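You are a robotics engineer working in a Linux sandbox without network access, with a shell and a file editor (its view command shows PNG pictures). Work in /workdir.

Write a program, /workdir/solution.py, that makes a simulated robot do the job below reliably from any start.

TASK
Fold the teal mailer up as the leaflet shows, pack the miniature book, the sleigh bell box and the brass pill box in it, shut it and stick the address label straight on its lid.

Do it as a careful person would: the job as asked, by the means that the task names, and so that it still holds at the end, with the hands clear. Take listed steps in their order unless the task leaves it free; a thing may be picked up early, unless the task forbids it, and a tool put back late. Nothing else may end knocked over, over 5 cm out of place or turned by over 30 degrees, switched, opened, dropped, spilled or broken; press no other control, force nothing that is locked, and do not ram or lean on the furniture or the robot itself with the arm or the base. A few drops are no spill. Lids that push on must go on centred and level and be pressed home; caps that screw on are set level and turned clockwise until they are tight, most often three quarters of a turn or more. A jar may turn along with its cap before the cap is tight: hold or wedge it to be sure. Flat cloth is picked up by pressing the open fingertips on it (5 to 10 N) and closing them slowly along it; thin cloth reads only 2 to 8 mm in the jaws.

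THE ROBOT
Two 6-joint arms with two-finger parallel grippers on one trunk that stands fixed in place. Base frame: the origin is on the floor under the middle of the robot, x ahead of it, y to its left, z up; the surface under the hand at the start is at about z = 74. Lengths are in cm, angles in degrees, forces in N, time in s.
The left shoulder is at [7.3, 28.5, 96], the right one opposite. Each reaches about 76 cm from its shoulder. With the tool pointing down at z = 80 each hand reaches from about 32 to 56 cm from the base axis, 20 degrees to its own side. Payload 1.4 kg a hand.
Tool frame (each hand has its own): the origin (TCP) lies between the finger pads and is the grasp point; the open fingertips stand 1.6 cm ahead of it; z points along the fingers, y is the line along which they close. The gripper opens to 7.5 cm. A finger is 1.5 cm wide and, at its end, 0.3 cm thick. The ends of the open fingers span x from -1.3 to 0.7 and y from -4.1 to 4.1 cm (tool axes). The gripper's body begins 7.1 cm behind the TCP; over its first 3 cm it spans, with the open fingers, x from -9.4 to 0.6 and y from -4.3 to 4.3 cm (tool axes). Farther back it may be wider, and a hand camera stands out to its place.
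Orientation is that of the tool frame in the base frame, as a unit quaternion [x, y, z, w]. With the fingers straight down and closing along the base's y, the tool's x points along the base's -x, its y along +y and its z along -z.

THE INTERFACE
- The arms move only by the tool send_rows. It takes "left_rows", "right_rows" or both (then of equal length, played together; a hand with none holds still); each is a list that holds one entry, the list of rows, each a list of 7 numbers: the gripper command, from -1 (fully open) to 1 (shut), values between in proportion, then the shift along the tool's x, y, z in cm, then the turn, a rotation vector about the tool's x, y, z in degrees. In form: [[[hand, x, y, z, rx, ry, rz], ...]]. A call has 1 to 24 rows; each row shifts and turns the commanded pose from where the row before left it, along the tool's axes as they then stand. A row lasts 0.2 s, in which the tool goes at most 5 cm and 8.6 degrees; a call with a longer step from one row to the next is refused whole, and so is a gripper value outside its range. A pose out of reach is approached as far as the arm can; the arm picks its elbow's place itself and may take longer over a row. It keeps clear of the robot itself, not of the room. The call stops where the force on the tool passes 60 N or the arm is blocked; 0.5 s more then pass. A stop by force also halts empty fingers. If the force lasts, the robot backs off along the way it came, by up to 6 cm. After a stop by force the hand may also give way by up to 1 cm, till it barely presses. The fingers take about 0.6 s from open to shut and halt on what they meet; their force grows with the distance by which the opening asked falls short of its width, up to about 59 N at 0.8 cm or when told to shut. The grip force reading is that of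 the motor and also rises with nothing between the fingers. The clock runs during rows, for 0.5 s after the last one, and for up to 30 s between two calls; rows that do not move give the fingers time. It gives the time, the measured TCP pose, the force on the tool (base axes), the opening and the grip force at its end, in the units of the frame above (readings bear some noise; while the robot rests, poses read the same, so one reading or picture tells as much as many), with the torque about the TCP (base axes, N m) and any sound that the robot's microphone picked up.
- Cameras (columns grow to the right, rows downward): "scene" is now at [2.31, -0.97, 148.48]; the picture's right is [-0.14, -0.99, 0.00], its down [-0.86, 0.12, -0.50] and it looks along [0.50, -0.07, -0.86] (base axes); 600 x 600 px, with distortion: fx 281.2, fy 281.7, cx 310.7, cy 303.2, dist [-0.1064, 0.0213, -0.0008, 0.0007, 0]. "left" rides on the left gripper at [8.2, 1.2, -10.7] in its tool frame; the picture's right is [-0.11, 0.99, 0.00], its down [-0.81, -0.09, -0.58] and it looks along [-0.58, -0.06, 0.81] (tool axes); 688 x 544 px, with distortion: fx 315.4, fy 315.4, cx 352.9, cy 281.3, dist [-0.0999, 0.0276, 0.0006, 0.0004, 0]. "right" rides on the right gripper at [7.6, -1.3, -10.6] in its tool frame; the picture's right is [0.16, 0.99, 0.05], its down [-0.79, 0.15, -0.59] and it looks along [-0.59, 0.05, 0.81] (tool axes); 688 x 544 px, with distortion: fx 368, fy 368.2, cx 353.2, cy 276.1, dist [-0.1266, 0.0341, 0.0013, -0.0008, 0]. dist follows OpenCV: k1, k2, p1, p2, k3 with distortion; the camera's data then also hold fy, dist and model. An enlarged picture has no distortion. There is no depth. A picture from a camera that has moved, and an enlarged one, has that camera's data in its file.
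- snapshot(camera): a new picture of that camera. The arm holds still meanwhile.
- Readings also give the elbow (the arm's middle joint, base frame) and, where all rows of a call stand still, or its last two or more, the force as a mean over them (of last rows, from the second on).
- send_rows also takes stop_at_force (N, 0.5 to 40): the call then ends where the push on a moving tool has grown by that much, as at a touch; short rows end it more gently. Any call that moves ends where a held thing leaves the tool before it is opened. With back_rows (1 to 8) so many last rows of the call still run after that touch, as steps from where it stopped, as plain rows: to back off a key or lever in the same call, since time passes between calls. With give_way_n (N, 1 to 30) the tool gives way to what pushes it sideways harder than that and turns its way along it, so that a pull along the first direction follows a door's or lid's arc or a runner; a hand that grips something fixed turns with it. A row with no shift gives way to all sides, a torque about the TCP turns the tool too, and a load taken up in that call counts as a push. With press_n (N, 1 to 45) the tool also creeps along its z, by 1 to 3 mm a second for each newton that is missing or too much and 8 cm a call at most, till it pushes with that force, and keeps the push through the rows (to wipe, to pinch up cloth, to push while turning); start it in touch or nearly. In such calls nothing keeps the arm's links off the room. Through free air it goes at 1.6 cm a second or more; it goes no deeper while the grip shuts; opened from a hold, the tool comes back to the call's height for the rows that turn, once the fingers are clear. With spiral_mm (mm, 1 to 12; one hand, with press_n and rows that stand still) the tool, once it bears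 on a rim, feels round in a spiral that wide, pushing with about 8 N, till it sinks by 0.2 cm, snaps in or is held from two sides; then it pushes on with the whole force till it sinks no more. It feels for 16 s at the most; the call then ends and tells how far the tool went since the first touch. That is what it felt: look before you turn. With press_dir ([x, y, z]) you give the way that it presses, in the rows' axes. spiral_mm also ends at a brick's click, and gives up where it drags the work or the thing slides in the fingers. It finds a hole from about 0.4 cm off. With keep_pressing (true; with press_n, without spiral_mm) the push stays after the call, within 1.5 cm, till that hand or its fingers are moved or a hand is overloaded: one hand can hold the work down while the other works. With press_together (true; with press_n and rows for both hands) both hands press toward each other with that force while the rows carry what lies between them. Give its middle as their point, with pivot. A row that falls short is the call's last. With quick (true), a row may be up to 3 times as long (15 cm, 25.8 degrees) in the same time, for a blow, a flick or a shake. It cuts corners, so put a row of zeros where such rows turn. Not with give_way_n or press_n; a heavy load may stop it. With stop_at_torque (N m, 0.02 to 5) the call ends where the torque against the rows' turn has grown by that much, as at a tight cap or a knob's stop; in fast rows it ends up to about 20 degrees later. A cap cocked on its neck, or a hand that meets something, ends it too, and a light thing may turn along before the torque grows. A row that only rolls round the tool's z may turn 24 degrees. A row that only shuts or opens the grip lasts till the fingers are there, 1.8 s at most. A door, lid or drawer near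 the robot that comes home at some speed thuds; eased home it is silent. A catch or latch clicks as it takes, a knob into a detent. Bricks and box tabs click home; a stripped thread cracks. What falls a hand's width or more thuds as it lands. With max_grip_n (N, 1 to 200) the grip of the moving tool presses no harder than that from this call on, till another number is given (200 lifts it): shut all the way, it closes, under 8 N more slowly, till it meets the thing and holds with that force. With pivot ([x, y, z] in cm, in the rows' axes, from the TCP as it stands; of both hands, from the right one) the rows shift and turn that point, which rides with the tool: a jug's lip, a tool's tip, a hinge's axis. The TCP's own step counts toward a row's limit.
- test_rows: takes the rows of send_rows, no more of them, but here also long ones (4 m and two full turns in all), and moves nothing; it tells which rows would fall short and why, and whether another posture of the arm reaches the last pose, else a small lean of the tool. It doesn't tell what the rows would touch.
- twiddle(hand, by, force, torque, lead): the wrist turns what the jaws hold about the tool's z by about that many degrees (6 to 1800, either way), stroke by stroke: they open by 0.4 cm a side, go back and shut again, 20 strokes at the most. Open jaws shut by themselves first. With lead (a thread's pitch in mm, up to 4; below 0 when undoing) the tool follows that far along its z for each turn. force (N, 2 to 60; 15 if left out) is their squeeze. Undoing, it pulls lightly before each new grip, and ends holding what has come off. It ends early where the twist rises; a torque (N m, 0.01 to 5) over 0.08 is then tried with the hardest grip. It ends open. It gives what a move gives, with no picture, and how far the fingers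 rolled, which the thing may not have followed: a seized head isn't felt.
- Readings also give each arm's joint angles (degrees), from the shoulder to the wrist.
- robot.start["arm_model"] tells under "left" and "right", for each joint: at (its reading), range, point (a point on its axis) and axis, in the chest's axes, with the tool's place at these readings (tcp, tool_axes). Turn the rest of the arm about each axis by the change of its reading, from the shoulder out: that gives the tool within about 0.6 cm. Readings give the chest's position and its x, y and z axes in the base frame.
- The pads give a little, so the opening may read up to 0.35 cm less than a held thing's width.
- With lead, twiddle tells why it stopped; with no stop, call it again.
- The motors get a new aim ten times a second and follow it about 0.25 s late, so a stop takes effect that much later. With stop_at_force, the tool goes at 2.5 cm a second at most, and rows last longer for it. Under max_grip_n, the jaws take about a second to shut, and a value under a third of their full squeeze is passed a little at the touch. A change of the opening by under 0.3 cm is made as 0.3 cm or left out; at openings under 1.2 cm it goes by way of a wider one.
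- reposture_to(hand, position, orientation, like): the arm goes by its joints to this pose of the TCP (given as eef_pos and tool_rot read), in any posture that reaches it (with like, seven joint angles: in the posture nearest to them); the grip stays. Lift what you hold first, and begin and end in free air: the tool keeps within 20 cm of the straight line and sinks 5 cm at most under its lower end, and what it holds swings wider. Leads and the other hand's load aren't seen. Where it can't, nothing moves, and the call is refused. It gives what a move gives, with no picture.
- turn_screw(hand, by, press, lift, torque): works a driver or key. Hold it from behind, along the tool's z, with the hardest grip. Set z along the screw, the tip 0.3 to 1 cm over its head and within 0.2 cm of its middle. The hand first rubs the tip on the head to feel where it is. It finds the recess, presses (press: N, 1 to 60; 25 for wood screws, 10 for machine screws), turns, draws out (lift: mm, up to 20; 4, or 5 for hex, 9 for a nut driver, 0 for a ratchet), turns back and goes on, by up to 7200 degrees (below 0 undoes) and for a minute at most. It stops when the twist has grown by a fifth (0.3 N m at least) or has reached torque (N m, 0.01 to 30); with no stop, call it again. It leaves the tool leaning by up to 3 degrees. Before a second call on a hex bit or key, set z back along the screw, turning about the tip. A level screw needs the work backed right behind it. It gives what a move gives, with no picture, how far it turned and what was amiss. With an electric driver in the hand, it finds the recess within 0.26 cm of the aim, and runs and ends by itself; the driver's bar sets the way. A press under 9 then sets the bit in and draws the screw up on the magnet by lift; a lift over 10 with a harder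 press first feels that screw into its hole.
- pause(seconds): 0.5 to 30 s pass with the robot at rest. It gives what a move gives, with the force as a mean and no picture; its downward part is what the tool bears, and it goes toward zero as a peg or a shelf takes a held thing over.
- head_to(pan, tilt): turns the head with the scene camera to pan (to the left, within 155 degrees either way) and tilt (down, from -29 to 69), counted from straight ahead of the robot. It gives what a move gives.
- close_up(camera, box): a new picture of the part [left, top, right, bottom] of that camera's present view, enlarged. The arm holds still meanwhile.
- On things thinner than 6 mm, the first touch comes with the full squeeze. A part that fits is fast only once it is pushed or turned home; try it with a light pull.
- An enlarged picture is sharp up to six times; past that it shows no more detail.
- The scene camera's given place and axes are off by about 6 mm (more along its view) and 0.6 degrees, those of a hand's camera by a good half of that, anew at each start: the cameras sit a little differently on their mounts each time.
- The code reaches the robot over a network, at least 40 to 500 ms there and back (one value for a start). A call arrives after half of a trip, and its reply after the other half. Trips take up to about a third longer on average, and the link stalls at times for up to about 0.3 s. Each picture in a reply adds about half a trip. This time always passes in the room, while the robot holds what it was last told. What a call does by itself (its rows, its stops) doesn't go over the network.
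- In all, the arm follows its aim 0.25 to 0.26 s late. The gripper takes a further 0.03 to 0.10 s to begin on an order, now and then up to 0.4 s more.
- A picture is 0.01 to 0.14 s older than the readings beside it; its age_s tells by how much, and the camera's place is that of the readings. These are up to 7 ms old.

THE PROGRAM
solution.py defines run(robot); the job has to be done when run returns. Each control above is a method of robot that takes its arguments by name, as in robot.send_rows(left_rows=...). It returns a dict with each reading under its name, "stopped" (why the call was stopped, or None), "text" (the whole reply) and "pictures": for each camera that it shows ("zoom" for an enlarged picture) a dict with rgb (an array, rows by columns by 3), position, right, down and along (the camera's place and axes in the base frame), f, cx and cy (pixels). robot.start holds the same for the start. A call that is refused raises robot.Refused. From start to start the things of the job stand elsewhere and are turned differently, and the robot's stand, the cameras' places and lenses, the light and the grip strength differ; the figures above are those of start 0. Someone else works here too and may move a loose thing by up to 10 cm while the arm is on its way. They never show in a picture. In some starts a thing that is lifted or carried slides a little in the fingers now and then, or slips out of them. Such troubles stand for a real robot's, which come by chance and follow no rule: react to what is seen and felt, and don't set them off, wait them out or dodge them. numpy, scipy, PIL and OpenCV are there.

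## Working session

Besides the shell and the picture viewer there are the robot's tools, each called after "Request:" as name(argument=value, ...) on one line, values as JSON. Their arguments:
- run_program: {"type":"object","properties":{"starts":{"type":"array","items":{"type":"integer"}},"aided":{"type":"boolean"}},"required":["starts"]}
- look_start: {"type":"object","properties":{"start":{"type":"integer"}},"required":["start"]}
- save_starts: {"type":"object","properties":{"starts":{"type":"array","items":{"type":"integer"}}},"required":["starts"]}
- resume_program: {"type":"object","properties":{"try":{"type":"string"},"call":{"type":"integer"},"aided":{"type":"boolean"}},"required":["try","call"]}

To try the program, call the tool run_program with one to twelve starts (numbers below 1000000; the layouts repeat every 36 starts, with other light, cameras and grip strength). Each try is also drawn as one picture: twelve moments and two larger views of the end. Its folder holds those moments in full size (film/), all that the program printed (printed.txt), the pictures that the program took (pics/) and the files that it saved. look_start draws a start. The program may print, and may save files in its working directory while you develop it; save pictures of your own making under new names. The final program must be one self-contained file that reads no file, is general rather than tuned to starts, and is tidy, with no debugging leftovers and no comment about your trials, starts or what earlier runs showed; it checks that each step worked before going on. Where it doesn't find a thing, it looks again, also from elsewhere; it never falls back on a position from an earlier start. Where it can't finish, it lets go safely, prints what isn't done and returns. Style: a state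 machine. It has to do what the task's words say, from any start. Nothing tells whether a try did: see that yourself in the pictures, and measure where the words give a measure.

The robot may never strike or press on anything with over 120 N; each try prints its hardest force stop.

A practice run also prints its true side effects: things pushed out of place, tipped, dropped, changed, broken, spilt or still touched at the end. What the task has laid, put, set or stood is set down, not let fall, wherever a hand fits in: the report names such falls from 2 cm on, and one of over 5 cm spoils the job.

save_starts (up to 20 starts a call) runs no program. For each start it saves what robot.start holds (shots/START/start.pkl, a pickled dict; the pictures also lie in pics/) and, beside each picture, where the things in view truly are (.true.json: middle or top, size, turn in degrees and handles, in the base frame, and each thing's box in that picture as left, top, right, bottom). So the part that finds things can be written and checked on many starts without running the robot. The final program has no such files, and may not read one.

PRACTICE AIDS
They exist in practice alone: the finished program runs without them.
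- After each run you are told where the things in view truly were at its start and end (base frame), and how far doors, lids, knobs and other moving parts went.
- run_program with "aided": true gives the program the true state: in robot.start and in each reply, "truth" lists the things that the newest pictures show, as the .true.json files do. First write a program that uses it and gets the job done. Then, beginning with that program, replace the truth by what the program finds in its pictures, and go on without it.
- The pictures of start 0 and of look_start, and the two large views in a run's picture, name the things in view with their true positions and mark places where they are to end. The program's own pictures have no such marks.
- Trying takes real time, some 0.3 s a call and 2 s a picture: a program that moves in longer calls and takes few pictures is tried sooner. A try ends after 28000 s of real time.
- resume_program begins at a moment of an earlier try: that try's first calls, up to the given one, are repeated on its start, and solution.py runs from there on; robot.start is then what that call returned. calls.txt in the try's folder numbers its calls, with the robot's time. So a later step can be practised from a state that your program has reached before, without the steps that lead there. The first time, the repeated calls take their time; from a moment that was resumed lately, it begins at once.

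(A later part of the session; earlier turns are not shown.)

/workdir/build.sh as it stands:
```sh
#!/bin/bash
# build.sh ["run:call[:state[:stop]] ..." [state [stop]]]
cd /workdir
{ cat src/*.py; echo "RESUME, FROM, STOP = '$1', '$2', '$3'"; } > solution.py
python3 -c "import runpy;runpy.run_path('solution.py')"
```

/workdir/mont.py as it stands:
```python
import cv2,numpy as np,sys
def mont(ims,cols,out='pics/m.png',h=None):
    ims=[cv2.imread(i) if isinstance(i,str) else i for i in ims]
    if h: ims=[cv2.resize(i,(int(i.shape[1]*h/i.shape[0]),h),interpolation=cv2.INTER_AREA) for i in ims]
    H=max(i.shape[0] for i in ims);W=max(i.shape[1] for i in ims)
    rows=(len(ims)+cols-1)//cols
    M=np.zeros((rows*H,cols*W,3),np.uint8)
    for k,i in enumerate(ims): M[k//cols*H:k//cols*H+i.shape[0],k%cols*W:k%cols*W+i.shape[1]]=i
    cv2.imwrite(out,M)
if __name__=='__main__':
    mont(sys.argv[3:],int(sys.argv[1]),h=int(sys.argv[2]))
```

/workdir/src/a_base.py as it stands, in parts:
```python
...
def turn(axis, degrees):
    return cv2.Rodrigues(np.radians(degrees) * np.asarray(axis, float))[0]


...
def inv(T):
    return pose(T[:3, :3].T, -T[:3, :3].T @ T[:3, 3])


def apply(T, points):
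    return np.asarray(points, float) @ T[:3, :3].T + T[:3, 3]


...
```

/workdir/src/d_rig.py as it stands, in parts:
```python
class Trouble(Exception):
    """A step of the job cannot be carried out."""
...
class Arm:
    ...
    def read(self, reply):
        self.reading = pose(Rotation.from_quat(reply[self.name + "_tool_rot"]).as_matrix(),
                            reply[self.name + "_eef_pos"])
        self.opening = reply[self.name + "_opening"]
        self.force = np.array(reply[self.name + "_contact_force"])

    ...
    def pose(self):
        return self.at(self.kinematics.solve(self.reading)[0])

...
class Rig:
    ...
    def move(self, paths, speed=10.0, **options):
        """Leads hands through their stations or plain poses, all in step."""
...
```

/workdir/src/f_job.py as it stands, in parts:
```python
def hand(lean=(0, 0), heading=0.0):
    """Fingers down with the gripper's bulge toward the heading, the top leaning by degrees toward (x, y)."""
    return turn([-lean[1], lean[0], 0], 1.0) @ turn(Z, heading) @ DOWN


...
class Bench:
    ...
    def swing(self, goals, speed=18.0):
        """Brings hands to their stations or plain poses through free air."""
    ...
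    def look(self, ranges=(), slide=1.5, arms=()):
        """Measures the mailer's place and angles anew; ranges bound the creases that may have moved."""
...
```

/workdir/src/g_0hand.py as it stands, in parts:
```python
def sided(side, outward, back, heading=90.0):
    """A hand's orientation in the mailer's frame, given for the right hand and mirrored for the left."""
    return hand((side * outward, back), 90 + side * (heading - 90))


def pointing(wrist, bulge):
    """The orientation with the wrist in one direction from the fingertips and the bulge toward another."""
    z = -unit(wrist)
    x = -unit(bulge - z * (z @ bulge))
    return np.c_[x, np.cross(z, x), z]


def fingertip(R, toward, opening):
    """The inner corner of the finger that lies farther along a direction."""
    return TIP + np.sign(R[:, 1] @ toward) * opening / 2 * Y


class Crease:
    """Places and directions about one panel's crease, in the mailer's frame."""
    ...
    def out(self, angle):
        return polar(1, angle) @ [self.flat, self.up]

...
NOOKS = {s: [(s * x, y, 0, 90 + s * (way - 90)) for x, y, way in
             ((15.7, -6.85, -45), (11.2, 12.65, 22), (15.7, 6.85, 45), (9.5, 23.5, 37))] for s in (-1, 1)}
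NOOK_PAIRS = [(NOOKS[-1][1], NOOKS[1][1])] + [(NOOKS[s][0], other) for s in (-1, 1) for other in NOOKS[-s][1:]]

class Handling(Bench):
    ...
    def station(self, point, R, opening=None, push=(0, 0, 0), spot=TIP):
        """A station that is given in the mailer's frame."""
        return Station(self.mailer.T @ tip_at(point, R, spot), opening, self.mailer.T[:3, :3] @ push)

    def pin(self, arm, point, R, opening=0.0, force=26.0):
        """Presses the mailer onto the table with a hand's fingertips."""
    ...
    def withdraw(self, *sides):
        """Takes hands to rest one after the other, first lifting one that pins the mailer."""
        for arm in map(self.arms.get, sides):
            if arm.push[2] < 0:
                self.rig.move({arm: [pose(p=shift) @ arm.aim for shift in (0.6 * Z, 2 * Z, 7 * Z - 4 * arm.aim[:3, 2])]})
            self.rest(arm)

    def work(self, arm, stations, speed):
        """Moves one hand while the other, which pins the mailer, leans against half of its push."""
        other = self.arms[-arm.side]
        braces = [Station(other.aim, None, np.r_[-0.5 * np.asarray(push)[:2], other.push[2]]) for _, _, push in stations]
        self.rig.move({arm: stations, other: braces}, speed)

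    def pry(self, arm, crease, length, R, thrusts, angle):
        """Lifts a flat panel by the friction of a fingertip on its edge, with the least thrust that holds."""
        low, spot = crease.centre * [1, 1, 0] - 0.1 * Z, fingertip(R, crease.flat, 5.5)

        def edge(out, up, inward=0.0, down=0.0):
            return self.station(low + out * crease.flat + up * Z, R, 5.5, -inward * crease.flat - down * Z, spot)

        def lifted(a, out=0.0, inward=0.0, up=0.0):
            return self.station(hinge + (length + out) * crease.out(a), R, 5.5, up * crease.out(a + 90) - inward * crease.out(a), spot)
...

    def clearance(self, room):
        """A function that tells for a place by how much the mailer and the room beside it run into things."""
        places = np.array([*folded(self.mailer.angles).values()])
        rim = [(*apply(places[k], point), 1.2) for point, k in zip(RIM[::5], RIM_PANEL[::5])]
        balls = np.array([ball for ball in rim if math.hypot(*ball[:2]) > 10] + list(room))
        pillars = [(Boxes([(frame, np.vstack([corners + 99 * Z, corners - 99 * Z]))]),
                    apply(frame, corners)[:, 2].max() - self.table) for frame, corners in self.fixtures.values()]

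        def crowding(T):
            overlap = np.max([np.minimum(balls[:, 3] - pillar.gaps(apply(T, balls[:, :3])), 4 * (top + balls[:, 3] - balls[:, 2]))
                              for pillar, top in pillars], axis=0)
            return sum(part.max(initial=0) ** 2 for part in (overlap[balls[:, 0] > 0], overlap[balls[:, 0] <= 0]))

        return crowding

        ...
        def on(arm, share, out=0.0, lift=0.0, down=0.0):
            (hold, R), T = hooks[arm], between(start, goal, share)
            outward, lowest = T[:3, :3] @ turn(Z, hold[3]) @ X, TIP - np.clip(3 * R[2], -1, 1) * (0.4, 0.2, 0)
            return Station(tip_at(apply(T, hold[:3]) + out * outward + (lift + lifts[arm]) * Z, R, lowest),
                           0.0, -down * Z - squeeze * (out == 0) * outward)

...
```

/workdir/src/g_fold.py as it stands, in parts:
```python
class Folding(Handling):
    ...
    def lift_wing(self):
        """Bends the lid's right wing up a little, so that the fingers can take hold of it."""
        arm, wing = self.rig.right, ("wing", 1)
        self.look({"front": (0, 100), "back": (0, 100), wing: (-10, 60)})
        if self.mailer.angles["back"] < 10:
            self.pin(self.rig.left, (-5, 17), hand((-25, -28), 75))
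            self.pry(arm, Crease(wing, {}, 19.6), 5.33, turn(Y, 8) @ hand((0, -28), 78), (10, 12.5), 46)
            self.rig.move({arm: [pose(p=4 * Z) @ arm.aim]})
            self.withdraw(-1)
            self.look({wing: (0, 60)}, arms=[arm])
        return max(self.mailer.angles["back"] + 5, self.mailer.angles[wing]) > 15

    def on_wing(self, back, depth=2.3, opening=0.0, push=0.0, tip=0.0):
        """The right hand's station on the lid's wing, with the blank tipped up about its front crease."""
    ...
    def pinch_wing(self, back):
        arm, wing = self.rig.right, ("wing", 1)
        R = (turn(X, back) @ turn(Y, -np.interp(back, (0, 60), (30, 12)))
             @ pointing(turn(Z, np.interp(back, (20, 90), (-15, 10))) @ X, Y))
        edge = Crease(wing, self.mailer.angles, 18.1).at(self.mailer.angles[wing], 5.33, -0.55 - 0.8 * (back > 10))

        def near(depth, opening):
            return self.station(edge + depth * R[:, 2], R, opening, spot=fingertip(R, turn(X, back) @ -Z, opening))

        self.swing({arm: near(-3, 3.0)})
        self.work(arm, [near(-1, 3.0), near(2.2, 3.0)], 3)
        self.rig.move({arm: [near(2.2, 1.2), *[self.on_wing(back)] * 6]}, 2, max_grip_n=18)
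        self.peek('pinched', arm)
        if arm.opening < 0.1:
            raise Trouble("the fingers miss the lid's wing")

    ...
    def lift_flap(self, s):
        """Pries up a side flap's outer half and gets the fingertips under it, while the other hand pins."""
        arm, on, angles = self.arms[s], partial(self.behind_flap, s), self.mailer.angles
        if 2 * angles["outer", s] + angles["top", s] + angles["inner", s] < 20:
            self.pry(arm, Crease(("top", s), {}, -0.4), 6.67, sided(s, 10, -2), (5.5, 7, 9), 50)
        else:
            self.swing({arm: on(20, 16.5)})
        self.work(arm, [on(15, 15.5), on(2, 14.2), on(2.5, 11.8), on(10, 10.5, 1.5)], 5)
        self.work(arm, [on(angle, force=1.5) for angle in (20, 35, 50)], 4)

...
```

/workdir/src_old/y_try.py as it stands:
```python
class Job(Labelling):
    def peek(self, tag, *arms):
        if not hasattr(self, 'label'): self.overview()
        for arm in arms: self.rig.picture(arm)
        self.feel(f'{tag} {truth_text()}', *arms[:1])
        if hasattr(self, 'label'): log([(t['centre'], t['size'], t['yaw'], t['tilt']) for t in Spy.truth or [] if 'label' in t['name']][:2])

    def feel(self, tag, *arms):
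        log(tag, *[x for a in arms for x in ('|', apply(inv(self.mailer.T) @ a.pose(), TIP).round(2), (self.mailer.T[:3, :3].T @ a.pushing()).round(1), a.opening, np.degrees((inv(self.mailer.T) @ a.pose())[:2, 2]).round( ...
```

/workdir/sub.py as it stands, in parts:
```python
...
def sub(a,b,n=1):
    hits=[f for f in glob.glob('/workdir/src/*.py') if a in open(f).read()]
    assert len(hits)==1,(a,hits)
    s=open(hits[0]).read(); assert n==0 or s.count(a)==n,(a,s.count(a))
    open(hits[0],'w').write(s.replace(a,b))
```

```bash
cd /workdir && cat sub.py && cat > e.py <<'EOF'
from sub import sub
s=open('src/g_0hand.py').read()
a=s.index("    def pry(self"); b=s.index("    def clearance(self")
new='''    def pry(self, arm, crease, length, R, thrust, angle):
        """Bends a panel up from an angle by the friction of a fingertip on its edge, easing the thrust as it rises."""
        low, spot = crease.centre * [1, 1, 0] - 0.1 * Z, fingertip(R, crease.flat, 5.5)

        def edge(out, up, inward=0.0, down=0.0):
            return self.station(low + (length + out) * crease.flat + up * Z, R, 5.5, -inward * crease.flat - down * Z, spot)

        def lifted(a, out=0.0, inward=0.0, up=0.0):
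            return self.station(hinge + (length + out) * crease.out(a), R, 5.5, up * crease.out(a + 90) - inward * crease.out(a), spot)

        def fingertip_now():
            return apply(inv(self.mailer.T) @ arm.pose(), spot)

        self.swing({arm: edge(1.0, 4.0)})
        self.work(arm, [edge(0.9, 0.4), edge(0.8, 0, 0, 1)], 3)
        self.work(arm, [edge(-0.2, 0, 2.5, down) for down in (1, 1, 1, 2)], 1.5)
        self.work(arm, [edge(-0.2, 0, thrust - 1, down) for down in (3, 3, 2, 1)], 3)
        self.feel('pushed', arm)
        hinge, up = fingertip_now() - length * crease.out(angle), 0.5
        for _ in range(18):
            self.work(arm, [lifted(angle + 4, 0, np.interp(angle, (14, 26), (thrust, LIGHT_THRUST)), up)] * 2, 3)
            chord = fingertip_now() - hinge
            self.feel(f'up {up:.1f} {angle:.0f}', arm)
            if abs(np.linalg.norm(chord) - length) > 0.8:
                break
            before, angle = angle, math.degrees(math.atan2(chord[2], chord @ crease.flat))
            up += 0.6 * (angle - before < 6)
            if angle > 46:
                break
        self.peek(f'pry {angle:.0f}', arm)
        self.work(arm, [lifted(max(0.7 * angle, 30), 0, 1.5), lifted(30, 1.5), edge(1.0, 6.0)], 4)

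    def pry_up(self, arm, crease, length, R, thrust, measure):
        """Pries at a panel till it stays clear of the table, harder as long as it lies quite flat."""
        for _ in range(4):
            angle = measure()
            if angle > CLEAR_ANGLE:
                return
            self.pry(arm, crease, length, R, thrust if angle < 4 else LIGHT_THRUST, max(angle, 0))
            thrust += 1.5
        if measure() <= CLEAR_ANGLE:
            raise Trouble("a panel does not come up from the table")

'''
open('src/g_0hand.py','w').write(s[:a]+new+s[b:])
sub('''NOOK_PAIRS = [(NOOKS''','''LIGHT_THRUST, CLEAR_ANGLE = 5.5, 15
NOOK_PAIRS = [(NOOKS''')
EOF
python3 e.py; cat src/c_model.py | head -70; grep -n "def track_mailer" -A48 src/e_vision.py
```

```text
import glob
def sub(a,b,n=1):
    hits=[f for f in glob.glob('/workdir/src/*.py') if a in open(f).read()]
    assert len(hits)==1,(a,hits)
    s=open(hits[0]).read(); assert n==0 or s.count(a)==n,(a,s.count(a))
    open(hits[0],'w').write(s.replace(a,b))


# The mailer's frame: x to its right, y toward the lid, z up from the table under its floor.
CARD = 0.3
HALF_LONG, HALF_WIDE, HIGH = 9.82, 5.9, 6.31
EAR_X, WING_X, ROLL = 9.49, 8.72, 0.67
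LID_Y, TUCK_Y = 12.23, 23.66


def mirrored(points, sx=1, sy=1):
    return [(sx * x, sy * y) for x, y in points]


def cut_pattern():
    """Each panel's parent, a point on its crease, the way it extends, and its outline."""
    def across(points):
        return points + mirrored(points, sx=-1)[::-1]

    def along(points):
        return points + mirrored(points, sy=-1)[::-1]

    top, inner = HALF_LONG + HIGH, HALF_LONG + HIGH + ROLL
    ear = [(EAR_X, 6.3), (14.5, 6.3), (14.9, 6.7), (14.9, 10.4), (12.42, 11.76), (EAR_X, 11.93)]
    wing = [(WING_X, 12.47), (9.55, 12.6), (10.4, 12.97), (11.2, 13.55), (12.1, 14.45), (13.05, 15.7),
            (14.05, 17.27), (14.05, 21.1), (WING_X, 22.95)]
    panels = {
        "floor": (None, (0, 0), Y, across([(HALF_LONG, -HALF_WIDE), (HALF_LONG, HALF_WIDE)])),
        "front": ("floor", (0, -HALF_WIDE), -Y,
                  across([(0.3, -11.1), (0.85, -11.5), (1.05, -12.14), (EAR_X, -12.14), (EAR_X, -HALF_WIDE)])),
        "back": ("floor", (0, HALF_WIDE), Y, across([(EAR_X, HALF_WIDE), (EAR_X, LID_Y)])),
        "lid": ("back", (0, LID_Y), Y, across([(WING_X, LID_Y), (WING_X, TUCK_Y)])),
        "tuck": ("lid", (0, TUCK_Y), Y,
                 across([(8.22, TUCK_Y), (8.22, 26.95), (8.04, 27.87), (7.52, 28.65), (6.74, 29.17), (5.82, 29.35)])),
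    }
    for s in (-1, 1):
        panels["outer", s] = ("floor", (s * HALF_LONG, 0), s * X,
                              mirrored(along([(HALF_LONG, HALF_WIDE), (10.4, 6.05), (top, 6.05)]), s))
        panels["top", s] = (("outer", s), (s * top, 0), s * X, mirrored(along([(top, 5.63), (inner, 5.61)]), s))
        panels["inner", s] = (("top", s), (s * inner, 0), s * X, mirrored(along([(inner, 5.61), (22.8, 5.33)]), s))
        panels["front ear", s] = ("front", (s * EAR_X, 0), s * X, mirrored(ear, s, -1))
        panels["back ear", s] = ("back", (s * EAR_X, 0), s * X, mirrored(ear, s))
        panels["wing", s] = ("lid", (s * WING_X, 0), s * X, mirrored(wing, s))
    return panels


PANELS = cut_pattern()
SLOTS = [mirrored([(8.88, 1.86), (9.36, 1.86), (9.36, 4.33), (8.88, 4.33)], sx, sy)
         for sx in (-1, 1) for sy in (-1, 1)]


def folded(angles):
    """For each panel, the motion that takes it from the flat blank to its folded place."""
    places = {}
    for name, (parent, crease, outward, _) in PANELS.items():
        places[name] = np.eye(4) if parent is None else places[parent] @ about(
            np.array([*crease, CARD / 2]), (outward[1], -outward[0], 0), angles.get(name, 0.0))
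    return places


class Picture:
    """A picture with its camera's lens and pose."""

    def __init__(self, data):
        self.rgb = np.asarray(data["rgb"])
        axes = Rotation.from_matrix(np.array([data["right"], data["down"], data["along"]]).T).as_matrix()
        self.T = pose(axes, data["position"])
        self.focal = np.array([data["f"], data.get("fy", data["f"])])
        self.centre = np.array([data["cx"], data["cy"]])
        self.dist = np.array(data.get("dist", np.zeros(5)), float)
        self.hidden = np.zeros(self.rgb.shape[:2], np.uint8)
236:def track_mailer(mailer, pictures, slide, ranges):
237-    """Finds the mailer anew after it slid by up to so many cm and creases moved within (low, high) ranges."""
238-    cameras = [(0.15, 0.4) if picture.arm else (0.02, 0.02) for picture in pictures]
239-
240-    def steady(unknown):
241-        return ~np.any([carried_by(name) for name in unknown] + [np.zeros(len(NAMES), bool)], axis=0)
242-
243-    for reach in (slide, slide / 3):
244-        search_place(mailer, pictures[0], reach, steady(ranges))
245-    fit_mailer(mailer, pictures, min(slide, 0.5), {}, cameras, (0.5, 0.3), steady(ranges))
246-    unknown = sorted(ranges, key=NAMES.index)
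247-    for k, name in enumerate(unknown):
248-        using, (low, high) = carried_by(name) & steady(unknown[k + 1:]), ranges[name]
249-        mailer.angles[name] = max(np.arange(low, high + 1, 2.0 if using.sum() > 3 else 4.0),
250-                                  key=lambda angle: agreement(mailer.places({name: angle}), pictures, using, 0.35))
251-    loose = {name: 6.0 if name in ranges else 1.5 for name in NAMES[1:]}
252-    return fit_mailer(mailer, pictures, min(slide, 0.3), loose, cameras, (0.5, 0.3, 0.2, 0.2))[:2]
253-
254-
255-TIP_CORNER = np.array([0.62, 3.88, 1.6])
256-
257-
258-def sight_fingertips(arm, pictures):
259-    """The camera's place on the hand, from the open fingertips' dark outlines against the table."""
260-    lens, rays = pictures[0], []
261-    grey = np.percentile([picture.rgb[..., 1] for picture in pictures], 70, axis=0).astype(np.float32)
262-    for side in (-1, 1):
263-        corner = TIP_CORNER * [1, side, 1]
264-        tip, root = lens.pixels(apply(inv(arm.mount()), [corner, corner + [0.1, 0.1 * side, -1.6]]))
265-        along, steps = unit(root - tip), np.arange(-36, 36, 0.25)
266-        spots = tip + steps[:, None, None] * along + steps[None, :, None] * [along[1], -along[0]]
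267-        patch = sample(grey, spots)
268-        dark = patch < (np.median(patch[:40]) + np.percentile(patch[-20:], 10)) / 2
269-        _, parts = cv2.connectedComponents(dark.astype(np.uint8))
270-        finger = parts == np.bincount(parts[-1][dark[-1]], minlength=1).argmax()
271-        row = finger.any(1).argmax()
272-        if not 0 < row < len(steps) - 30:
273-            raise Trouble(f"the {arm.name} fingertips do not show in their camera")
274-        ray = lens.rays(spots[row, int(np.flatnonzero(finger[row + 6]).mean())])[0]
275-        rays.append(unit(arm.mount()[:3, :3] @ lens.T[:3, :3].T @ ray))
276-    depths = np.linalg.lstsq(np.c_[-rays[0], rays[1]], 2 * TIP_CORNER * Y, rcond=None)[0]
277-    return TIP_CORNER * [1, 0, 1] - depths @ rays / 2
278-
279-
280-def plan_view(picture, image, frame, half, step):
281-    """An image resampled on a square of a frame's plane, rows along its x: places, values and which are seen."""
282-    marks = np.arange(-round(half / step), round(half / step) + 1) * step
283-    grid = apply(frame, np.dstack([*np.meshgrid(marks, marks, indexing="ij"), np.zeros((len(marks),) * 2)]))
284-    pixels = picture.project(grid)
```

```bash
cd /workdir && cat > e.py <<'EOF'
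from sub import sub
s=open('src/g_0hand.py').read()
a=s.index("    def pry_up(self"); b=s.index("    def clearance(self")
new='''    def pry_up(self, arm, panels, crease, length, R, thrust):
        """Pries at the edge of some panels till it stays clear of the table, harder as long as it lies quite flat."""
        for extra in (0.0, 1.5, 3.0, 3.0, 3.0):
            angle = sum(max(self.mailer.angles[name], 0) for name in panels)
            if angle > 15:
                return
            self.pry(arm, crease, length, R, thrust + extra if angle < 5 else LIGHT_THRUST, angle)
            self.look(dict.fromkeys(panels, (0, 110)), arms=[arm])
        raise Trouble("a panel does not come up from the table")

'''
open('src/g_0hand.py','w').write(s[:a]+new+s[b:])
sub("LIGHT_THRUST, CLEAR_ANGLE = 5.5, 15","LIGHT_THRUST = 5.5")
sub('''wing: (-10, 60)})
        if self.mailer.angles["back"] < 10:
            self.pin(self.rig.left, (-5, 17), hand((-25, -28), 75))
            self.pry(arm, Crease(wing, {}, 19.6), 5.33, turn(Y, 8) @ hand((0, -28), 78), (10, 12.5), 46)
            self.rig.move({arm: [pose(p=4 * Z) @ arm.aim]})
            self.withdraw(-1)
            self.look({wing: (0, 60)}, arms=[arm])
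        return max(self.mailer.angles["back"] + 5, self.mailer.angles[wing]) > 15
''','''wing: (-10, 110)})
        if self.mailer.angles["back"] < 10 and self.mailer.angles[wing] < 15:
            self.pin(self.rig.left, (-5, 17), hand((-25, -28), 75))
            self.pry_up(arm, [wing], Crease(wing, {}, 19.6), 5.33, turn(Y, 8) @ hand((0, -28), 78), 9.5)
            self.withdraw(-1)
        return self.mailer.angles["back"] >= 10 or self.mailer.angles[wing] >= 15
''')
sub('''        R = (turn(X, back) @ turn(Y, -np.interp(back, (0, 60), (30, 12)))
             @ pointing(turn(Z, np.interp(back, (20, 90), (-15, 10))) @ X, Y))
''','''        slope = max(np.interp(back, (0, 60), (30, 12)), self.mailer.angles[wing] - 12)
        R = turn(X, back) @ turn(Y, -slope) @ pointing(turn(Z, np.interp(back, (20, 90), (-15, 10))) @ X, Y)
''')
sub('''        self.rig.move({arm: [near(2.2, 1.2), *[self.on_wing(back)] * 6]}, 2, max_grip_n=18)''',
'''        self.rig.move({arm: [near(2.2, 1.2), *[self.on_wing(back)] * 6]}, 2, max_grip_n=18)''')
sub('''        arm, on, angles = self.arms[s], partial(self.behind_flap, s), self.mailer.angles
        if 2 * angles["outer", s] + angles["top", s] + angles["inner", s] < 20:
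            self.pry(arm, Crease(("top", s), {}, -0.4), 6.67, sided(s, 10, -2), (5.5, 7, 9), 50)
        else:
            self.swing({arm: on(20, 16.5)})
''','''        arm, on, panels = self.arms[s], partial(self.behind_flap, s), [("outer", s), ("top", s), ("inner", s)]
        self.pry_up(arm, panels, Crease(("top", s), {}, -0.4), 6.67, sided(s, 10, -2), LIGHT_THRUST)
        self.swing({arm: on(20, 16.5)})
''')
EOF
python3 e.py; ./build.sh "087_start6:169::raise_the_front 086_start30:76::raise_the_front 086_start20:75::raise_the_front"; cat dry.py | head -60; python3 all.py "6 30" wing crease
```

```text
"""dry.py state[,state..] [x y yaw] [angles-dict] : kinematic dry run with clearances"""
import sys,pickle,numpy as np,traceback,types
from scipy.spatial.distance import cdist
S=types.ModuleType('S'); sys.modules['S']=S; exec(compile(open('/workdir/solution.py').read(),'solution.py','exec'),S.__dict__)
from S import *
st=pickle.load(open('/workdir/shots/15/start.pkl','rb'))
KIN={n:Kinematics(st,n) for n in HANDS}
def line(a,b,r,n): return [[*p,r] for p in np.linspace(a,b,n)]
def spheres(name,T,opening):
    out=[];tags=[]
    def add(tag,l): out.extend(l); tags.extend([tag]*len(l))
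    for s in (-1,1):
        for d,w,t in ((.15,1.0,.25),(.8,1.6,.3),(1.6,2.2,.4),(2.3,2.8,.5),(3,3.4,.65),(4,4.5,1.0),(5,6,1.4),(6,8.5,1.8)):
            add('fing',line((.62-t/2,s*(opening+t)/2,1.6-d),(.62-w+t/2,s*(opening+t)/2,1.6-d),t/2,int(w)+1))
        add('carr',line((-.5,s*(opening/2+1),-6),(-8.3,s*(opening/2+1),-6),1.1,6))
    for y in (-3,-1,1,3): add('body',line((-.7,y,-8.2),(-8.1,y,-8.2),1.3,5))
    add('motor',line((-4.4,0,-11),(-4.4,0,-16.6),3,4))
    cy=1.3 if name=='left' else -1.3
    add('stalk',line((-1,0,-11.5),(7,cy,-13),.9,6)); add('cam',[[8.8,cy,-11.7,1.9]])
    a=np.array(out); a[:,:3]=apply(T,a[:,:3]); out=list(a)
    q,_=KIN[name].solve(T); _,P,A=KIN[name].chain(q)
    add('j5',line(P[4],P[4]-A[4]*4.5,3,3)); add('neck',line(P[3],P[4]-A[4]*4,3,3)); add('fore',line(P[2],P[3],3.5,10)); add('upper',line(P[1]+.4*(P[2]-P[1]),P[2],3.5,6))
    return np.array(out),np.array(tags)
def clear(Ts,ops,real=True):
    sp={n:spheres(n,Ts[n],ops[n]) for n in HANDS}; (a,ta),(b,tb)=sp['left'],sp['right']
    D=cdist(a[:,:3],b[:,:3])-a[:,3:]-b[:,3]; i,j=np.unravel_index(D.argmin(),D.shape); r={'hh':(D[i,j],ta[i]+'/'+tb[j])}
    c=np.vstack([a,b]); t=np.r_[np.char.add('L',ta),np.char.add('R',tb)]
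    d=np.linalg.norm(c[:,:3]-np.clip(c[:,:3],[-12,-42,87],[16,42,89.5]),axis=1)-c[:,3]; r['chest']=(d.min(),t[d.argmin()])
    nf=np.array([x[1:]!='fing' for x in t])
    r['joint']=min((KIN[n].solve(Ts[n])[1],n[0]+str(KIN[n].solve(Ts[n])[0].round().astype(int))) for n in HANDS)
    if not real: return r
    d=np.where(nf,c[:,2]-c[:,3]-74,99); r['table']=(d.min(),t[d.argmin()])
    best=(99,'')
    m=S.JOB.mailer
    for name,P in zip(NAMES,m.places()):
        p=apply(inv(P),c[:,:3]); o=np.array(PANELS[name][3],np.float32)
        near=np.flatnonzero(nf&(abs(p[:,2]-.15)<c[:,3]+2))
        for k in near:
            d=np.hypot(max(0,-cv2.pointPolygonTest(o,(float(p[k,0]),float(p[k,1])),True)),p[k,2]-.15)-c[k,3]
            if d<best[0]: best=(d,t[k]+'/'+nm(name))
    r['card']=best
    return r
AIMS={n:[] for n in HANDS}; _row=Rig.row
def row(arm,*a):
    r=_row(arm,*a); AIMS[arm.name].append(arm.aim); return r
Rig.row=staticmethod(row)
class Fake:
    Refused=ValueError
    def __init__(s):
        s.start=st; s.T={n:pose(Rotation.from_quat(st[n+'_tool_rot']).as_matrix(),st[n+'_eef_pos']) for n in HANDS}; s.o={n:7.5 for n in HANDS}; s.t=0; s.quiet=False
    def reply(s):
        r={'text':'','stopped':None,'pictures':{},'clock':s.t}
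        for n in HANDS:
            arm=getattr(S.JOB.rig,n); T=arm.aim
            r.update({n+'_eef_pos':T[:3,3],n+'_tool_rot':Rotation.from_matrix(T[:3,:3]).as_quat(),n+'_opening':max(s.o[n],.25),n+'_contact_force':[0,0,0],n+'_gripper_force':0})
        return r
    def reposture_to(s,**k): return s.reply()
    def pause(s,seconds): s.t+=seconds; return s.reply()
    def send_rows(s,left_rows=None,right_rows=None,**k):
        rows={n:r[0] for n,r in (('left',left_rows),('right',right_rows)) if r}; worst={}; N=len(next(iter(rows.values())))Traceback (most recent call last):
  File "/workdir/all.py", line 38, in <module>
    for n in eval(sys.argv[1]):
             ~~~~^^^^^^^^^^^^^
  File "<string>", line 1
    6 30
      ^^
SyntaxError: invalid syntax
```

Request:
resume_program(try="087_start6", call=169, aided=true)

```text
start 6: the program ran to its end; ended at 349 s after 56 calls; force stops 0; side effects: none; picture: runs/088_start6/film.png
truly, at the start (base frame, cm): teal mailer middle [43.9, 19.7, 73.3], turned 171.0 degrees; miniature book middle [31.1, -23.9, 74.6], turned 177.0 degrees; teal mailer inside top [43.8, 19.3, 73.4], turned 171.0 degrees; sleigh bell box middle [46.6, -26.5, 74.8], turned 81.0 degrees; brass pill box middle [38.7, -23.4, 74.7], turned -108.0 degrees; address label middle [37.2, 44.4, 80.6], turned -67.0 degrees; teal mailer right back ear middle [30.5, 12.8, 73.3], turned to 0.0 degrees (shut 90.0, open 0.0); teal mailer right outer wall middle [31.1, 21.8, 73.3], turned to -0.0 degrees (shut 90.0, open 0.0); teal mailer right wall top middle [27.6, 22.4, 73.3], turned to -0.0 degrees (shut 90.0, open 0.0); teal mailer right inner wall middle [24.3, 22.9, 73.3], turned to 0.0 degrees (shut 90.0, open 0.0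); teal mailer right lid wing middle [30.1, 3.7, 73.3], turned to 0.0 degrees (shut 90.0, open 0.0); teal mailer back wall middle [42.4, 10.7, 73.3], turned to -0.0 degrees (shut 90.0, open 0.0); teal mailer right front ear middle [33.4, 30.4, 73.3], turned to -0.0 degrees (shut 90.0, open 0.0); order tray middle [38.2, -26.2, 73.8], turned -101.0 degrees; teal mailer lid middle [41.0, 2.0, 73.3], turned to -0.0 degrees (shut 90.0, open 0.0); teal mailer front wall middle [45.4, 28.6, 73.3], turned to 0.0 degrees (shut 90.0, open 0.0)
truly, at the end (base frame, cm): teal mailer middle [39.8, 6.0, 73.3], turned -93.0 degrees; miniature book middle [31.1, -23.9, 74.6], turned 177.0 degrees; teal mailer inside top [40.2, 6.0, 73.5], turned -93.0 degrees; sleigh bell box middle [46.6, -26.5, 74.8], turned 81.0 degrees; brass pill box middle [38.7, -23.4, 74.7], turned -108.0 degrees; address label middle [37.2, 44.4, 80.6], turned -67.0 degrees; label feeder middle [40.6, 45.9, 76.9], turned -67.0 degrees; order tray middle [38.2, -26.2, 73.8], turned -101.0 degrees; teal mailer left inner wall middle [41.0, 25.9, 73.4], turned to -0.0 degrees (shut 90.0, open 0.0); mailing carton right flap middle [61.1, 49.6, 82.5], turned to 5.0 degrees (shut -90.0, open 60.0); teal mailer left front ear middle [31.8, 18.6, 74.3], turned to 0.1 degrees (shut 90.0, open 0.0); teal mailer left wall top middle [40.8, 22.5, 73.4], turned to 0.0 degrees (shut 90.0, open 0.0); mailing carton back flap middle [62.7, 39.1, 82.9], turned to 4.0 degrees (shut -90.0, open 60.0); teal mailer left outer wall middle [40.6, 19.0, 73.3], turned to 0.6 degrees (shut 90.0, open 0.0)
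truly, parts that move: teal mailer right back ear turns from 90 (shut) to 0 (open) degrees: 0 at the start, 0 to 0.3 on the way, 0.2 at the end; teal mailer right outer wall turns from 90 (shut) to 0 (open) degrees: -0 at the start, -0 to 0.8 on the way, 0.6 at the end; teal mailer right wall top turns from 90 (shut) to 0 (open) degrees: -0 at the start, -0 to -0 on the way, -0 at the end; teal mailer right inner wall turns from 90 (shut) to 0 (open) degrees: 0 at the start, 0 to 0 on the way, 0 at the end; teal mailer right lid wing turns from 90 (shut) to 0 (open) degrees: 0 at the start, 0 to 61.6 on the way, 28.8 at the end; teal mailer back wall turns from 90 (shut) to 0 (open) degrees: -0 at the start, -0 to 7.5 on the way, -0 at the end; teal mailer right front ear turns from 90 (shut) to 0 (open) degrees: -0 at the start, -0 to -0 on the way, 0 at the end; teal mailer lid turns from 90 (shut) to 0 (open) degrees: -0 at the start, -0.6 to 2.1 on the way, 0.3 at the end
```

Request:
resume_program(try="086_start30", call=76, aided=true)

```text
start 30: the program ran to its end; ended at 345 s after 133 calls; force stops 0; side effects: none; picture: runs/089_start30/film.png
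truly, at the start (base frame, cm): teal mailer middle [46.1, 16.1, 74.9], turned -76.0 degrees; miniature book middle [51.2, -30.6, 76.2], turned -57.0 degrees; teal mailer inside top [46.4, 16.2, 75.1], turned -76.0 degrees; sleigh bell box middle [42.7, -18.9, 76.4], turned -75.0 degrees; brass pill box middle [46.9, -25.6, 76.2], turned 125.0 degrees; address label middle [32.1, 45.2, 82.3], turned -84.0 degrees; label feeder middle [35.8, 45.5, 78.5], turned -84.0 degrees; teal mailer right front ear middle [40.4, 2.1, 74.9], turned to -0.0 degrees (shut 90.0, open 0.0); order tray middle [46.4, -25.3, 75.4], turned 30.0 degrees; teal mailer left inner wall middle [41.2, 35.4, 74.9], turned to 0.0 degrees (shut 90.0, open 0.0); teal mailer right inner wall middle [50.9, -3.3, 74.9], turned to 0.0 degrees (shut 90.0, open 0.0); teal mailer left wall top middle [42.0, 32.0, 74.9], turned to 0.0 degrees (shut 90.0, open 0.0); teal mailer right wall top middle [50.1, 0.1, 74.9], turned to 0.0 degrees (shut 90.0, open 0.0); teal mailer left front ear middle [34.5, 25.6, 74.9], turned to -0.0 degrees (shut 90.0, open 0.0); teal mailer right outer wall middle [49.2, 3.5, 74.9], turned to -0.0 degrees (shut 90.0, open 0.0); teal mailer left outer wall middle [42.9, 28.7, 74.9], turned to -0.0 degrees (shut 90.0, open 0.0)
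truly, at the end (base frame, cm): teal mailer middle [48.3, 16.3, 74.9], turned -98.0 degrees; miniature book middle [51.2, -30.8, 76.2], turned -57.0 degrees; teal mailer inside top [48.7, 16.2, 75.1], turned -98.0 degrees; sleigh bell box middle [42.9, -19.0, 76.4], turned -76.0 degrees; brass pill box middle [47.0, -25.8, 76.2], turned 125.0 degrees; address label middle [32.1, 45.2, 82.3], turned -84.0 degrees; label feeder middle [35.8, 45.5, 78.5], turned -84.0 degrees; teal mailer left front ear middle [41.2, 29.5, 75.9], turned to 0.5 degrees (shut 90.0, open 0.0); mailing carton front flap middle [59.1, 50.0, 84.5], turned to 6.0 degrees (shut -90.0, open 60.0); teal mailer left inner wall middle [51.0, 36.0, 75.1], turned to -0.0 degrees (shut 90.0, open 0.0); teal mailer left wall top middle [50.5, 32.6, 75.0], turned to -0.0 degrees (shut 90.0, open 0.0); order tray middle [46.5, -25.6, 75.4], turned 29.0 degrees; teal mailer left outer wall middle [50.1, 29.1, 75.0], turned to 0.7 degrees (shut 90.0, open 0.0); mailing carton right flap middle [63.6, 40.3, 84.1], turned to 5.0 degrees (shut -90.0, open 60.0); teal mailer front wall middle [39.5, 17.5, 75.9], turned to 17.6 degrees (shut 90.0, open 0.0); mailing carton left flap middle [67.4, 56.9, 84.1], turned to 7.0 degrees (shut -90.0, open 60.0)
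truly, parts that move: teal mailer right front ear turns from 90 (shut) to 0 (open) degrees: -0 at the start, -0 to 0.2 on the way, 0.1 at the end; teal mailer left inner wall turns from 90 (shut) to 0 (open) degrees: 0 at the start, 0 to 0 on the way, -0 at the end; teal mailer right inner wall turns from 90 (shut) to 0 (open) degrees: 0 at the start, 0 to 0 on the way, -0 at the end; teal mailer left wall top turns from 90 (shut) to 0 (open) degrees: 0 at the start, 0 to 0 on the way, -0 at the end; teal mailer right wall top turns from 90 (shut) to 0 (open) degrees: 0 at the start, 0 to 0 on the way, -0 at the end; teal mailer left front ear turns from 90 (shut) to 0 (open) degrees: -0 at the start, -0 to 0.5 on the way, 0.5 at the end; teal mailer right outer wall turns from 90 (shut) to 0 (open) degrees: -0 at the start, -0 to 0.7 on the way, 0.7 at the end; teal mailer left outer wall turns from 90 (shut) to 0 (open) degrees: -0 at the start, -0 to 3.1 on the way, 0.7 at the end
Trouble trying to lift the lid's wing: the right hand cannot reach along its path (joints [28. 81. 19. 44.  2. 36.])
```

```bash
cd /workdir && ./lx 088_start6 0 9999 140; ./lx 089_start30 0 9999 140 | grep -v skim
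```

```text
[169] STATE lift the lid's wing 
[170] LOOK [39.5 5. ] -91.0 front=1 back=0 Wr=-1 421/433 @39.4,5.2,-91
[178] pushed | [10.8 19.8 0.9] [-9.1 1.3 -2.6] 5.61
[179] up 0.5 0 | [10.7 19.8 1.3] [-9.8 -0.1 -0.2] 5.64
[180] up 1.1 5 | [10.6 19.8 1.6] [-9.6 -0.5 0.1] 5.61
[181] up 1.7 8 | [10.6 19.8 2. ] [-9.8 -0.5 -0.1] 5.64
[182] up 2.3 13 | [10.5 19.8 2.3] [-9.7 -0.8 0.1] 5.64
[183] up 2.9 16 | [10.4 19.8 2.8] [-9.4 -0.3 -0.2] 5.61
[184] up 3.5 20 | [10.2 19.8 3.5] [-8.7 -0.1 -0.7] 5.61
[185] up 3.5 28 | [5.4 19.3 5.5] [-1.3 0.3 -0.8] 5.55
[186] pry 28 Wr=8 @39.4,5.2,-91 | [5.4 19.3 5.5] [-1.3 0.3 -0.8] 5.55
[189] LOOK [39.5 5. ] -91.0 Wr=8 410/427 @39.4,5.2,-91
[193] pushed | [10.9 19.9 0.9] [-4.7 0.8 -2.2] 5.58
[194] up 0.5 8 | [10.8 19.9 1.3] [-5.5 -0. -0.7] 5.58
[195] up 1.1 12 | [10.7 19.9 1.8] [-5.8 0.2 -0.8] 5.58
[196] up 1.7 18 | [10.5 20. 2.4] [-6.1 0.2 -1.1] 5.58
[197] up 1.7 25 | [10.2 19.9 2.8] [-6. -0.1 -1.4] 5.58
[198] up 2.3 30 | [10. 19.9 3.1] [-6. -0.5 -1. ] 5.58
[199] up 2.9 34 | [8.3 19.5 3.8] [-4.7 0.6 -1.5] 5.58
[200] pry 34 Wr=62 @39.4,5.2,-91 | [8.3 19.5 3.8] [-4.7 0.6 -1.5] 5.58
[203] LOOK [39.5 5. ] -91.0 Wr=30 409/424 @39.4,5.2,-91
[206] STATE crease the front wall 
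[214] pinched Wr=29 @39.4,5.2,-91 | [11.4 18.5 1.7] [-0.6 0.4 -0.3] 0.24
[216] tipped front=42 back=8 Ol=4 Wr=27 @37.9,5.2,-91 tilt42 | [11.5 9.5 18.3] [0.3 -1.4 1.8] 0.24
[224] LOOK [39.8 5.8] -93.2 front=20 Wr=29 402/412 @39.8,6.0,-93
[225] END cpu 3.22
[76] STATE lay the blank ready 
[77] goal [43. 12.] -90.0
[77] plan (2.1, (-15.7, 6.85, 0), (15.7, -6.85, 0))
[80] touch [-0.08 -0.09]
[92] dragged [43. 12.] -90.0 @45.7,12.0,-82
[92] plan (2.1, (-15.7, 6.85, 0), (15.7, -6.85, 0))
[95] touch [-0.11 -0.16]
[106] dragged [43. 12.] -90.0 @45.8,12.0,-82
[106] plan (2.1, (-15.7, 6.85, 0), (15.7, -6.85, 0))
[109] touch [-0.07 -0.17]
[120] dragged [43. 12.] -90.0 @45.8,12.0,-82
[121] STATE lift the lid's wing 
[122] LOOK [45.6 11.6] -82.3 front=-1 back=0 Wr=-1 422/424 @45.8,12.0,-82
[130] pushed | [10.8 20.2 1.3] [-9.4 1.8 -2.3] 5.57
[131] up 0.5 0 | [10.5 20.2 1.5] [-11.1 2.4 -1.4] 5.6
[132] up 1.1 2 | [10.5 20.2 1.5] [-11.1 2.3 -0.8] 5.6
[133] up 1.7 3 | [10.5 20.2 1.5] [-11. 1.9 -0.1] 5.6
[134] up 2.3 3 | [10.5 20.3 1.8] [-11.3 2.2 0.1] 5.63
[135] up 2.9 6 | [10.4 20.3 2.2] [-11.2 1.7 0.1] 5.6
[136] up 3.5 10 | [10.4 20.3 2.7] [-11.9 2.8 -0.5] 5.6
[137] up 4.1 16 | [5.1 19.1 4.8] [-5.4 1.8 -0.5] 5.51
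[138] pry 16 Wr=6 @45.9,11.9,-81 | [5.1 19.1 4.8] [-5.4 1.8 -0.5] 5.51
[141] LOOK [45.8 11.5] -81.7 Wr=6 399/408 @46.0,11.9,-81
[145] pushed | [10.8 20.2 1.2] [-5.3 1.7 -2.2] 5.54
[146] up 0.5 6 | [10.6 20.3 1.4] [-7. 3. -1.9] 5.57
[147] up 1.1 9 | [10.5 20.4 1.5] [-6.1 0.6 -0.5] 5.57
[148] up 1.7 9 | [10.5 20.5 1.6] [-6.9 2.3 -0.3] 5.57
[149] up 2.3 11 | [10.3 20.5 2.2] [-7.4 3.1 -0.8] 5.57
[150] up 2.3 18 | [10.2 20.4 2.5] [-6.8 1.5 -0.6] 5.57
[151] up 2.9 22 | [7. 19.7 3.4] [-3. -0.6 0.3] 5.54
[152] pry 22 Wr=62 @46.0,11.8,-81 | [7. 19.7 3.4] [-3. -0.6 0.3] 5.54
[152] TROUBLE ['lift_wing:1315', 'pry_up:1181', 'pry:1173', 'work:1141', 'move:444', 'follow:452'] the right hand cannot reach along its pat
[157] STATE lay the blank ready 
[158] goal [43. 12.] -90.0
[158] plan (2.1, (-15.7, 6.85, 0), (15.7, -6.85, 0))
[161] touch [-0.09 -0.19]
[172] dragged [43. 12.] -90.0 @45.0,12.1,-84
[172] plan (2.1, (-15.7, 6.85, 0), (15.7, -6.85, 0))
[175] touch [-0.11 -0.2 ]
[185] dragged [43. 12.] -90.0 @45.0,12.0,-84
[186] STATE lift the lid's wing 1
[187] LOOK [44.8 11.7] -84.1 front=-0 back=0 Wr=31 413/415 @45.0,12.0,-84
[188] STATE crease the front wall 
[196] pinched Wr=28 @45.0,12.0,-84 tilt1 | [11.3 18.6 1.8] [-0.2 0.7 -0.9] 0.26
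[198] tipped front=40 back=7 Ol=3 Wr=27 @43.6,11.8,-84 tilt41 | [11.3 9. 17.2] [0.6 -0.4 2.3] 0.26
[206] LOOK [44.4 9.4] -90.3 front=58 Wr=31 21/388 front:1/39 Wr:0/22 @48.3,16.3,-98
[208] LOOK [48.1 15.9] -98.2 front=18 Wr=29 395/397 @48.3,16.3,-98
[209] END cpu 16.55
```

```bash
cd /workdir && grep -h "tray" runs/086_start30/log.txt | cut -c1-250; sed -n '196,208p' runs/089_start30/calls.txt | cut -c1-150; ls runs/089_start30/film runs/089_start30/*.jpg | tail -32 | tr '\n' ' '; grep -n "def find_tray" -B3 -A22 src/e_vision.py; grep -n "^RIM" -B14 src/e_vision.py
```

```text
[8] {'tray': (array([ 45.7, -25.5]), 30), 'carton': (array([65.8, 48.1]), 70)} 0.6 [(46.4, -25.3, 75.4, 30.0, 0)]
196 314.0 s close_up
197 319.2 s send_rows
198 319.4 s close_up
199 323.0 s pause
200 326.2 s send_rows
201 329.8 s send_rows
202 332.7 s send_rows
203 335.6 s send_rows
204 338.3 s send_rows
205 342.9 s send_rows
206 343.1 s close_up
207 343.5 s snapshot
208 343.8 s close_up
runs/089_start30/p106_s.jpg runs/089_start30/p120_s.jpg runs/089_start30/p122_s.jpg runs/089_start30/p124_s.jpg runs/089_start30/p138_s.jpg runs/089_start30/p140_s.jpg runs/089_start30/p141_r.jpg runs/089_start30/p152_s.jpg runs/089_start30/p158_s.jpg runs/089_start30/p172_s.jpg runs/089_start30/p185_s.jpg runs/089_start30/p187_s.jpg runs/089_start30/p190_s.jpg runs/089_start30/p196_s.jpg runs/089_start30/p198_s.jpg runs/089_start30/p206_s.jpg runs/089_start30/p207_s.jpg runs/089_start30/p208_s.jpg  runs/089_start30/film: 00_0s.png 01_21s.png 02_42s.png 03_62s.png 04_82s.png 05_111s.png 06_137s.png 07_175s.png 08_208s.png 09_246s.png 10_308s.png 11_345s.png 365-    return best
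366-
367-
368:def find_tray(picture, near):
369-    """The pose and the corners of the tray, which is darker than the table, near a place."""
370-    blue = np.log(picture.rgb[..., 2] + 20.0)
371-    dark = np.clip(np.percentile(plan_view(picture, blue, near, 15, 0.5)[1], 75) - blue, 0, 0.5)
372-    found = [(*match_sketch(picture, dark, [(1.0, tray), (0.7, tray * [0.84, 0.9, 0] + 0.6 * Z)],
373-                            near, 4, 0.3, range(0, 180, 5)), tray) for tray in (0.94 * TRAY, TRAY, 1.07 * TRAY)]
374-    T, _, tray = max(found, key=lambda match: match[1])
375-    return T, tray * [1, 1, 2]
376-
377-
378-def find_carton(picture, near):
379-    """The pose of the open brown carton, and how well it matches."""
380-    brown = coloured(picture, BROWN)
381-    rough, _ = match_sketch(picture, brown, [(1.0, CARTON)], near, 24, 0.6, range(0, 180, 15))
382-    return match_sketch(picture, brown, [(1.0, CARTON)], rough, 4, 0.3, range(0, 180, 5))
25-    """Points along every panel's rim: place, outward direction, panel, and the panel beyond it or -1."""
26-    rows = []
27-    for k, outline, sense in ([(k, panel[3], 1) for k, panel in enumerate(PANELS.values())]
28-                              + [(0, slot, -1) for slot in SLOTS]):
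29-        outline = np.array(outline, float)
30-        sense *= np.sign(cv2.contourArea(outline.astype(np.float32), True))
31-        for a, b in zip(outline, np.roll(outline, -1, 0)):
32-            count = max(1, int(np.linalg.norm(b - a) / 0.45))
33-            outward = sense * unit([b[1] - a[1], a[0] - b[0]])
34-            rows += [[*(a + (b - a) * (i + 0.5) / count), CARD / 2, *outward, 0, k] for i in range(count)]
35-    rows = np.array(rows)
36-    return rows[:, :3], rows[:, 3:6], rows[:, 6].astype(int), panel_at(rows[:, :3] + 0.12 * rows[:, 3:6])
37-
38-
39:RIM, RIM_OUT, RIM_PANEL, RIM_BEYOND = edge_samples()
```

View /workdir/runs/089_start30/film.png

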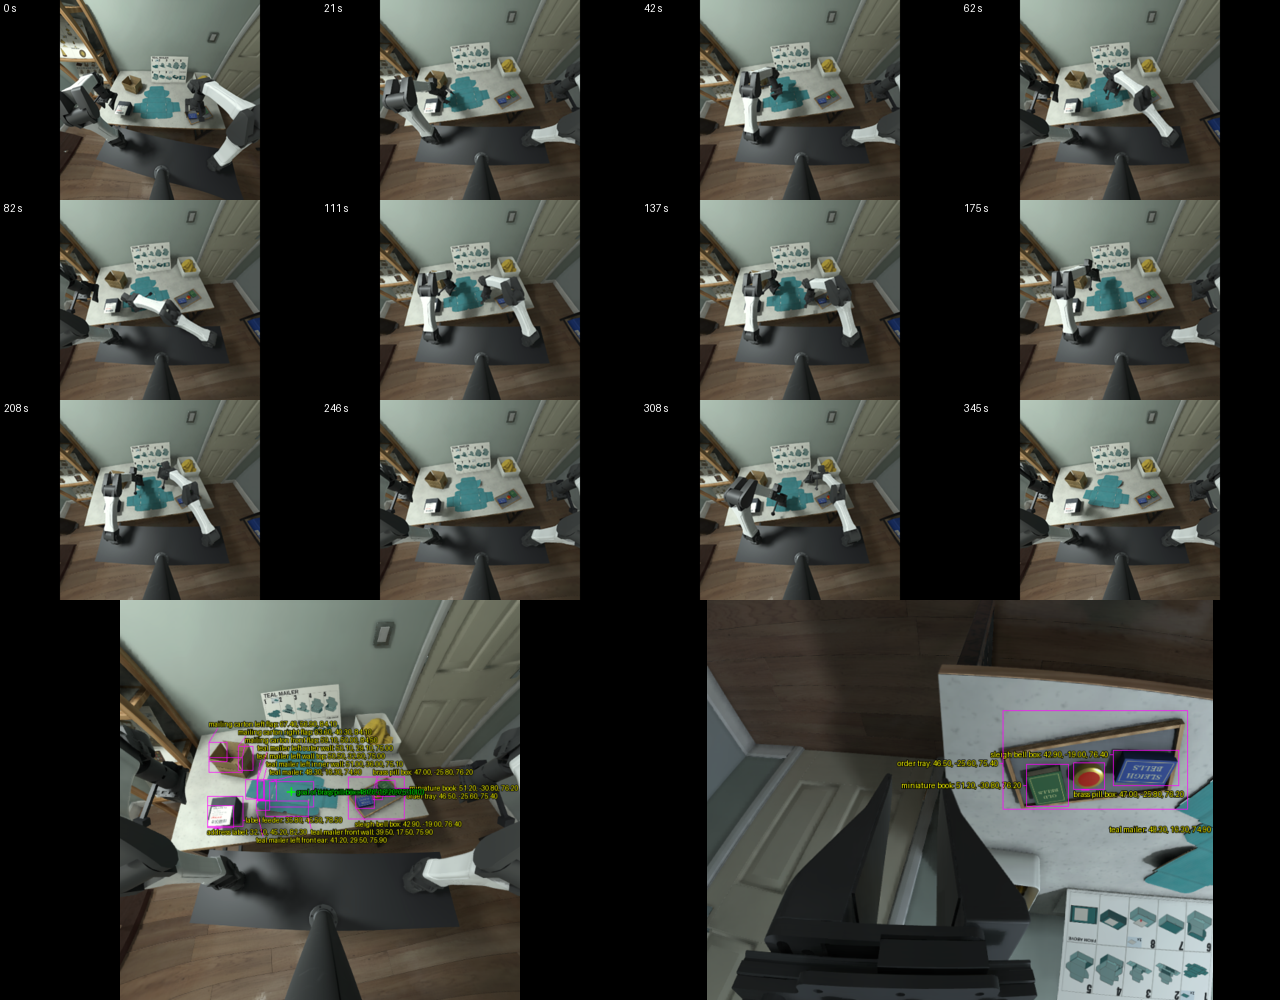

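```bash
cd /workdir && python3 mont.py 3 420 runs/089_start30/p120_s.jpg runs/089_start30/p198_s.jpg runs/089_start30/p208_s.jpg; ./lx 089_start30 92 106 140
```

```text
[92] dragged [43. 12.] -90.0 @45.7,12.0,-82
[92] plan (2.1, (-15.7, 6.85, 0), (15.7, -6.85, 0))
[95] touch [-0.11 -0.16]
[96] skim [-0.2 -0.1 0.06 -0.11] [-0.09 -0.11 0.11 -0.16]
[97] skim [0.35 0.19 0.06 -0.11] [-0.26 -0.44 0.04 -0.16]
[98] skim [0.16 0.15 0.1 -0.11] [0.28 -0.13 0.09 -0.16]
[99] skim [0.22 0.27 0.08 -0.11] [0.53 -0.12 0.05 -0.16]
[100] skim [0.24 0.28 0.03 -0.11] [0.43 -0.18 0.01 -0.16]
[101] skim [0.23 0.27 0.03 -0.11] [0.54 -0.09 0.02 -0.16]
[102] skim [0.23 0.27 0.03 -0.11] [0.52 -0.08 0.02 -0.16]
[106] dragged [43. 12.] -90.0 @45.8,12.0,-82
[106] plan (2.1, (-15.7, 6.85, 0), (15.7, -6.85, 0))
```

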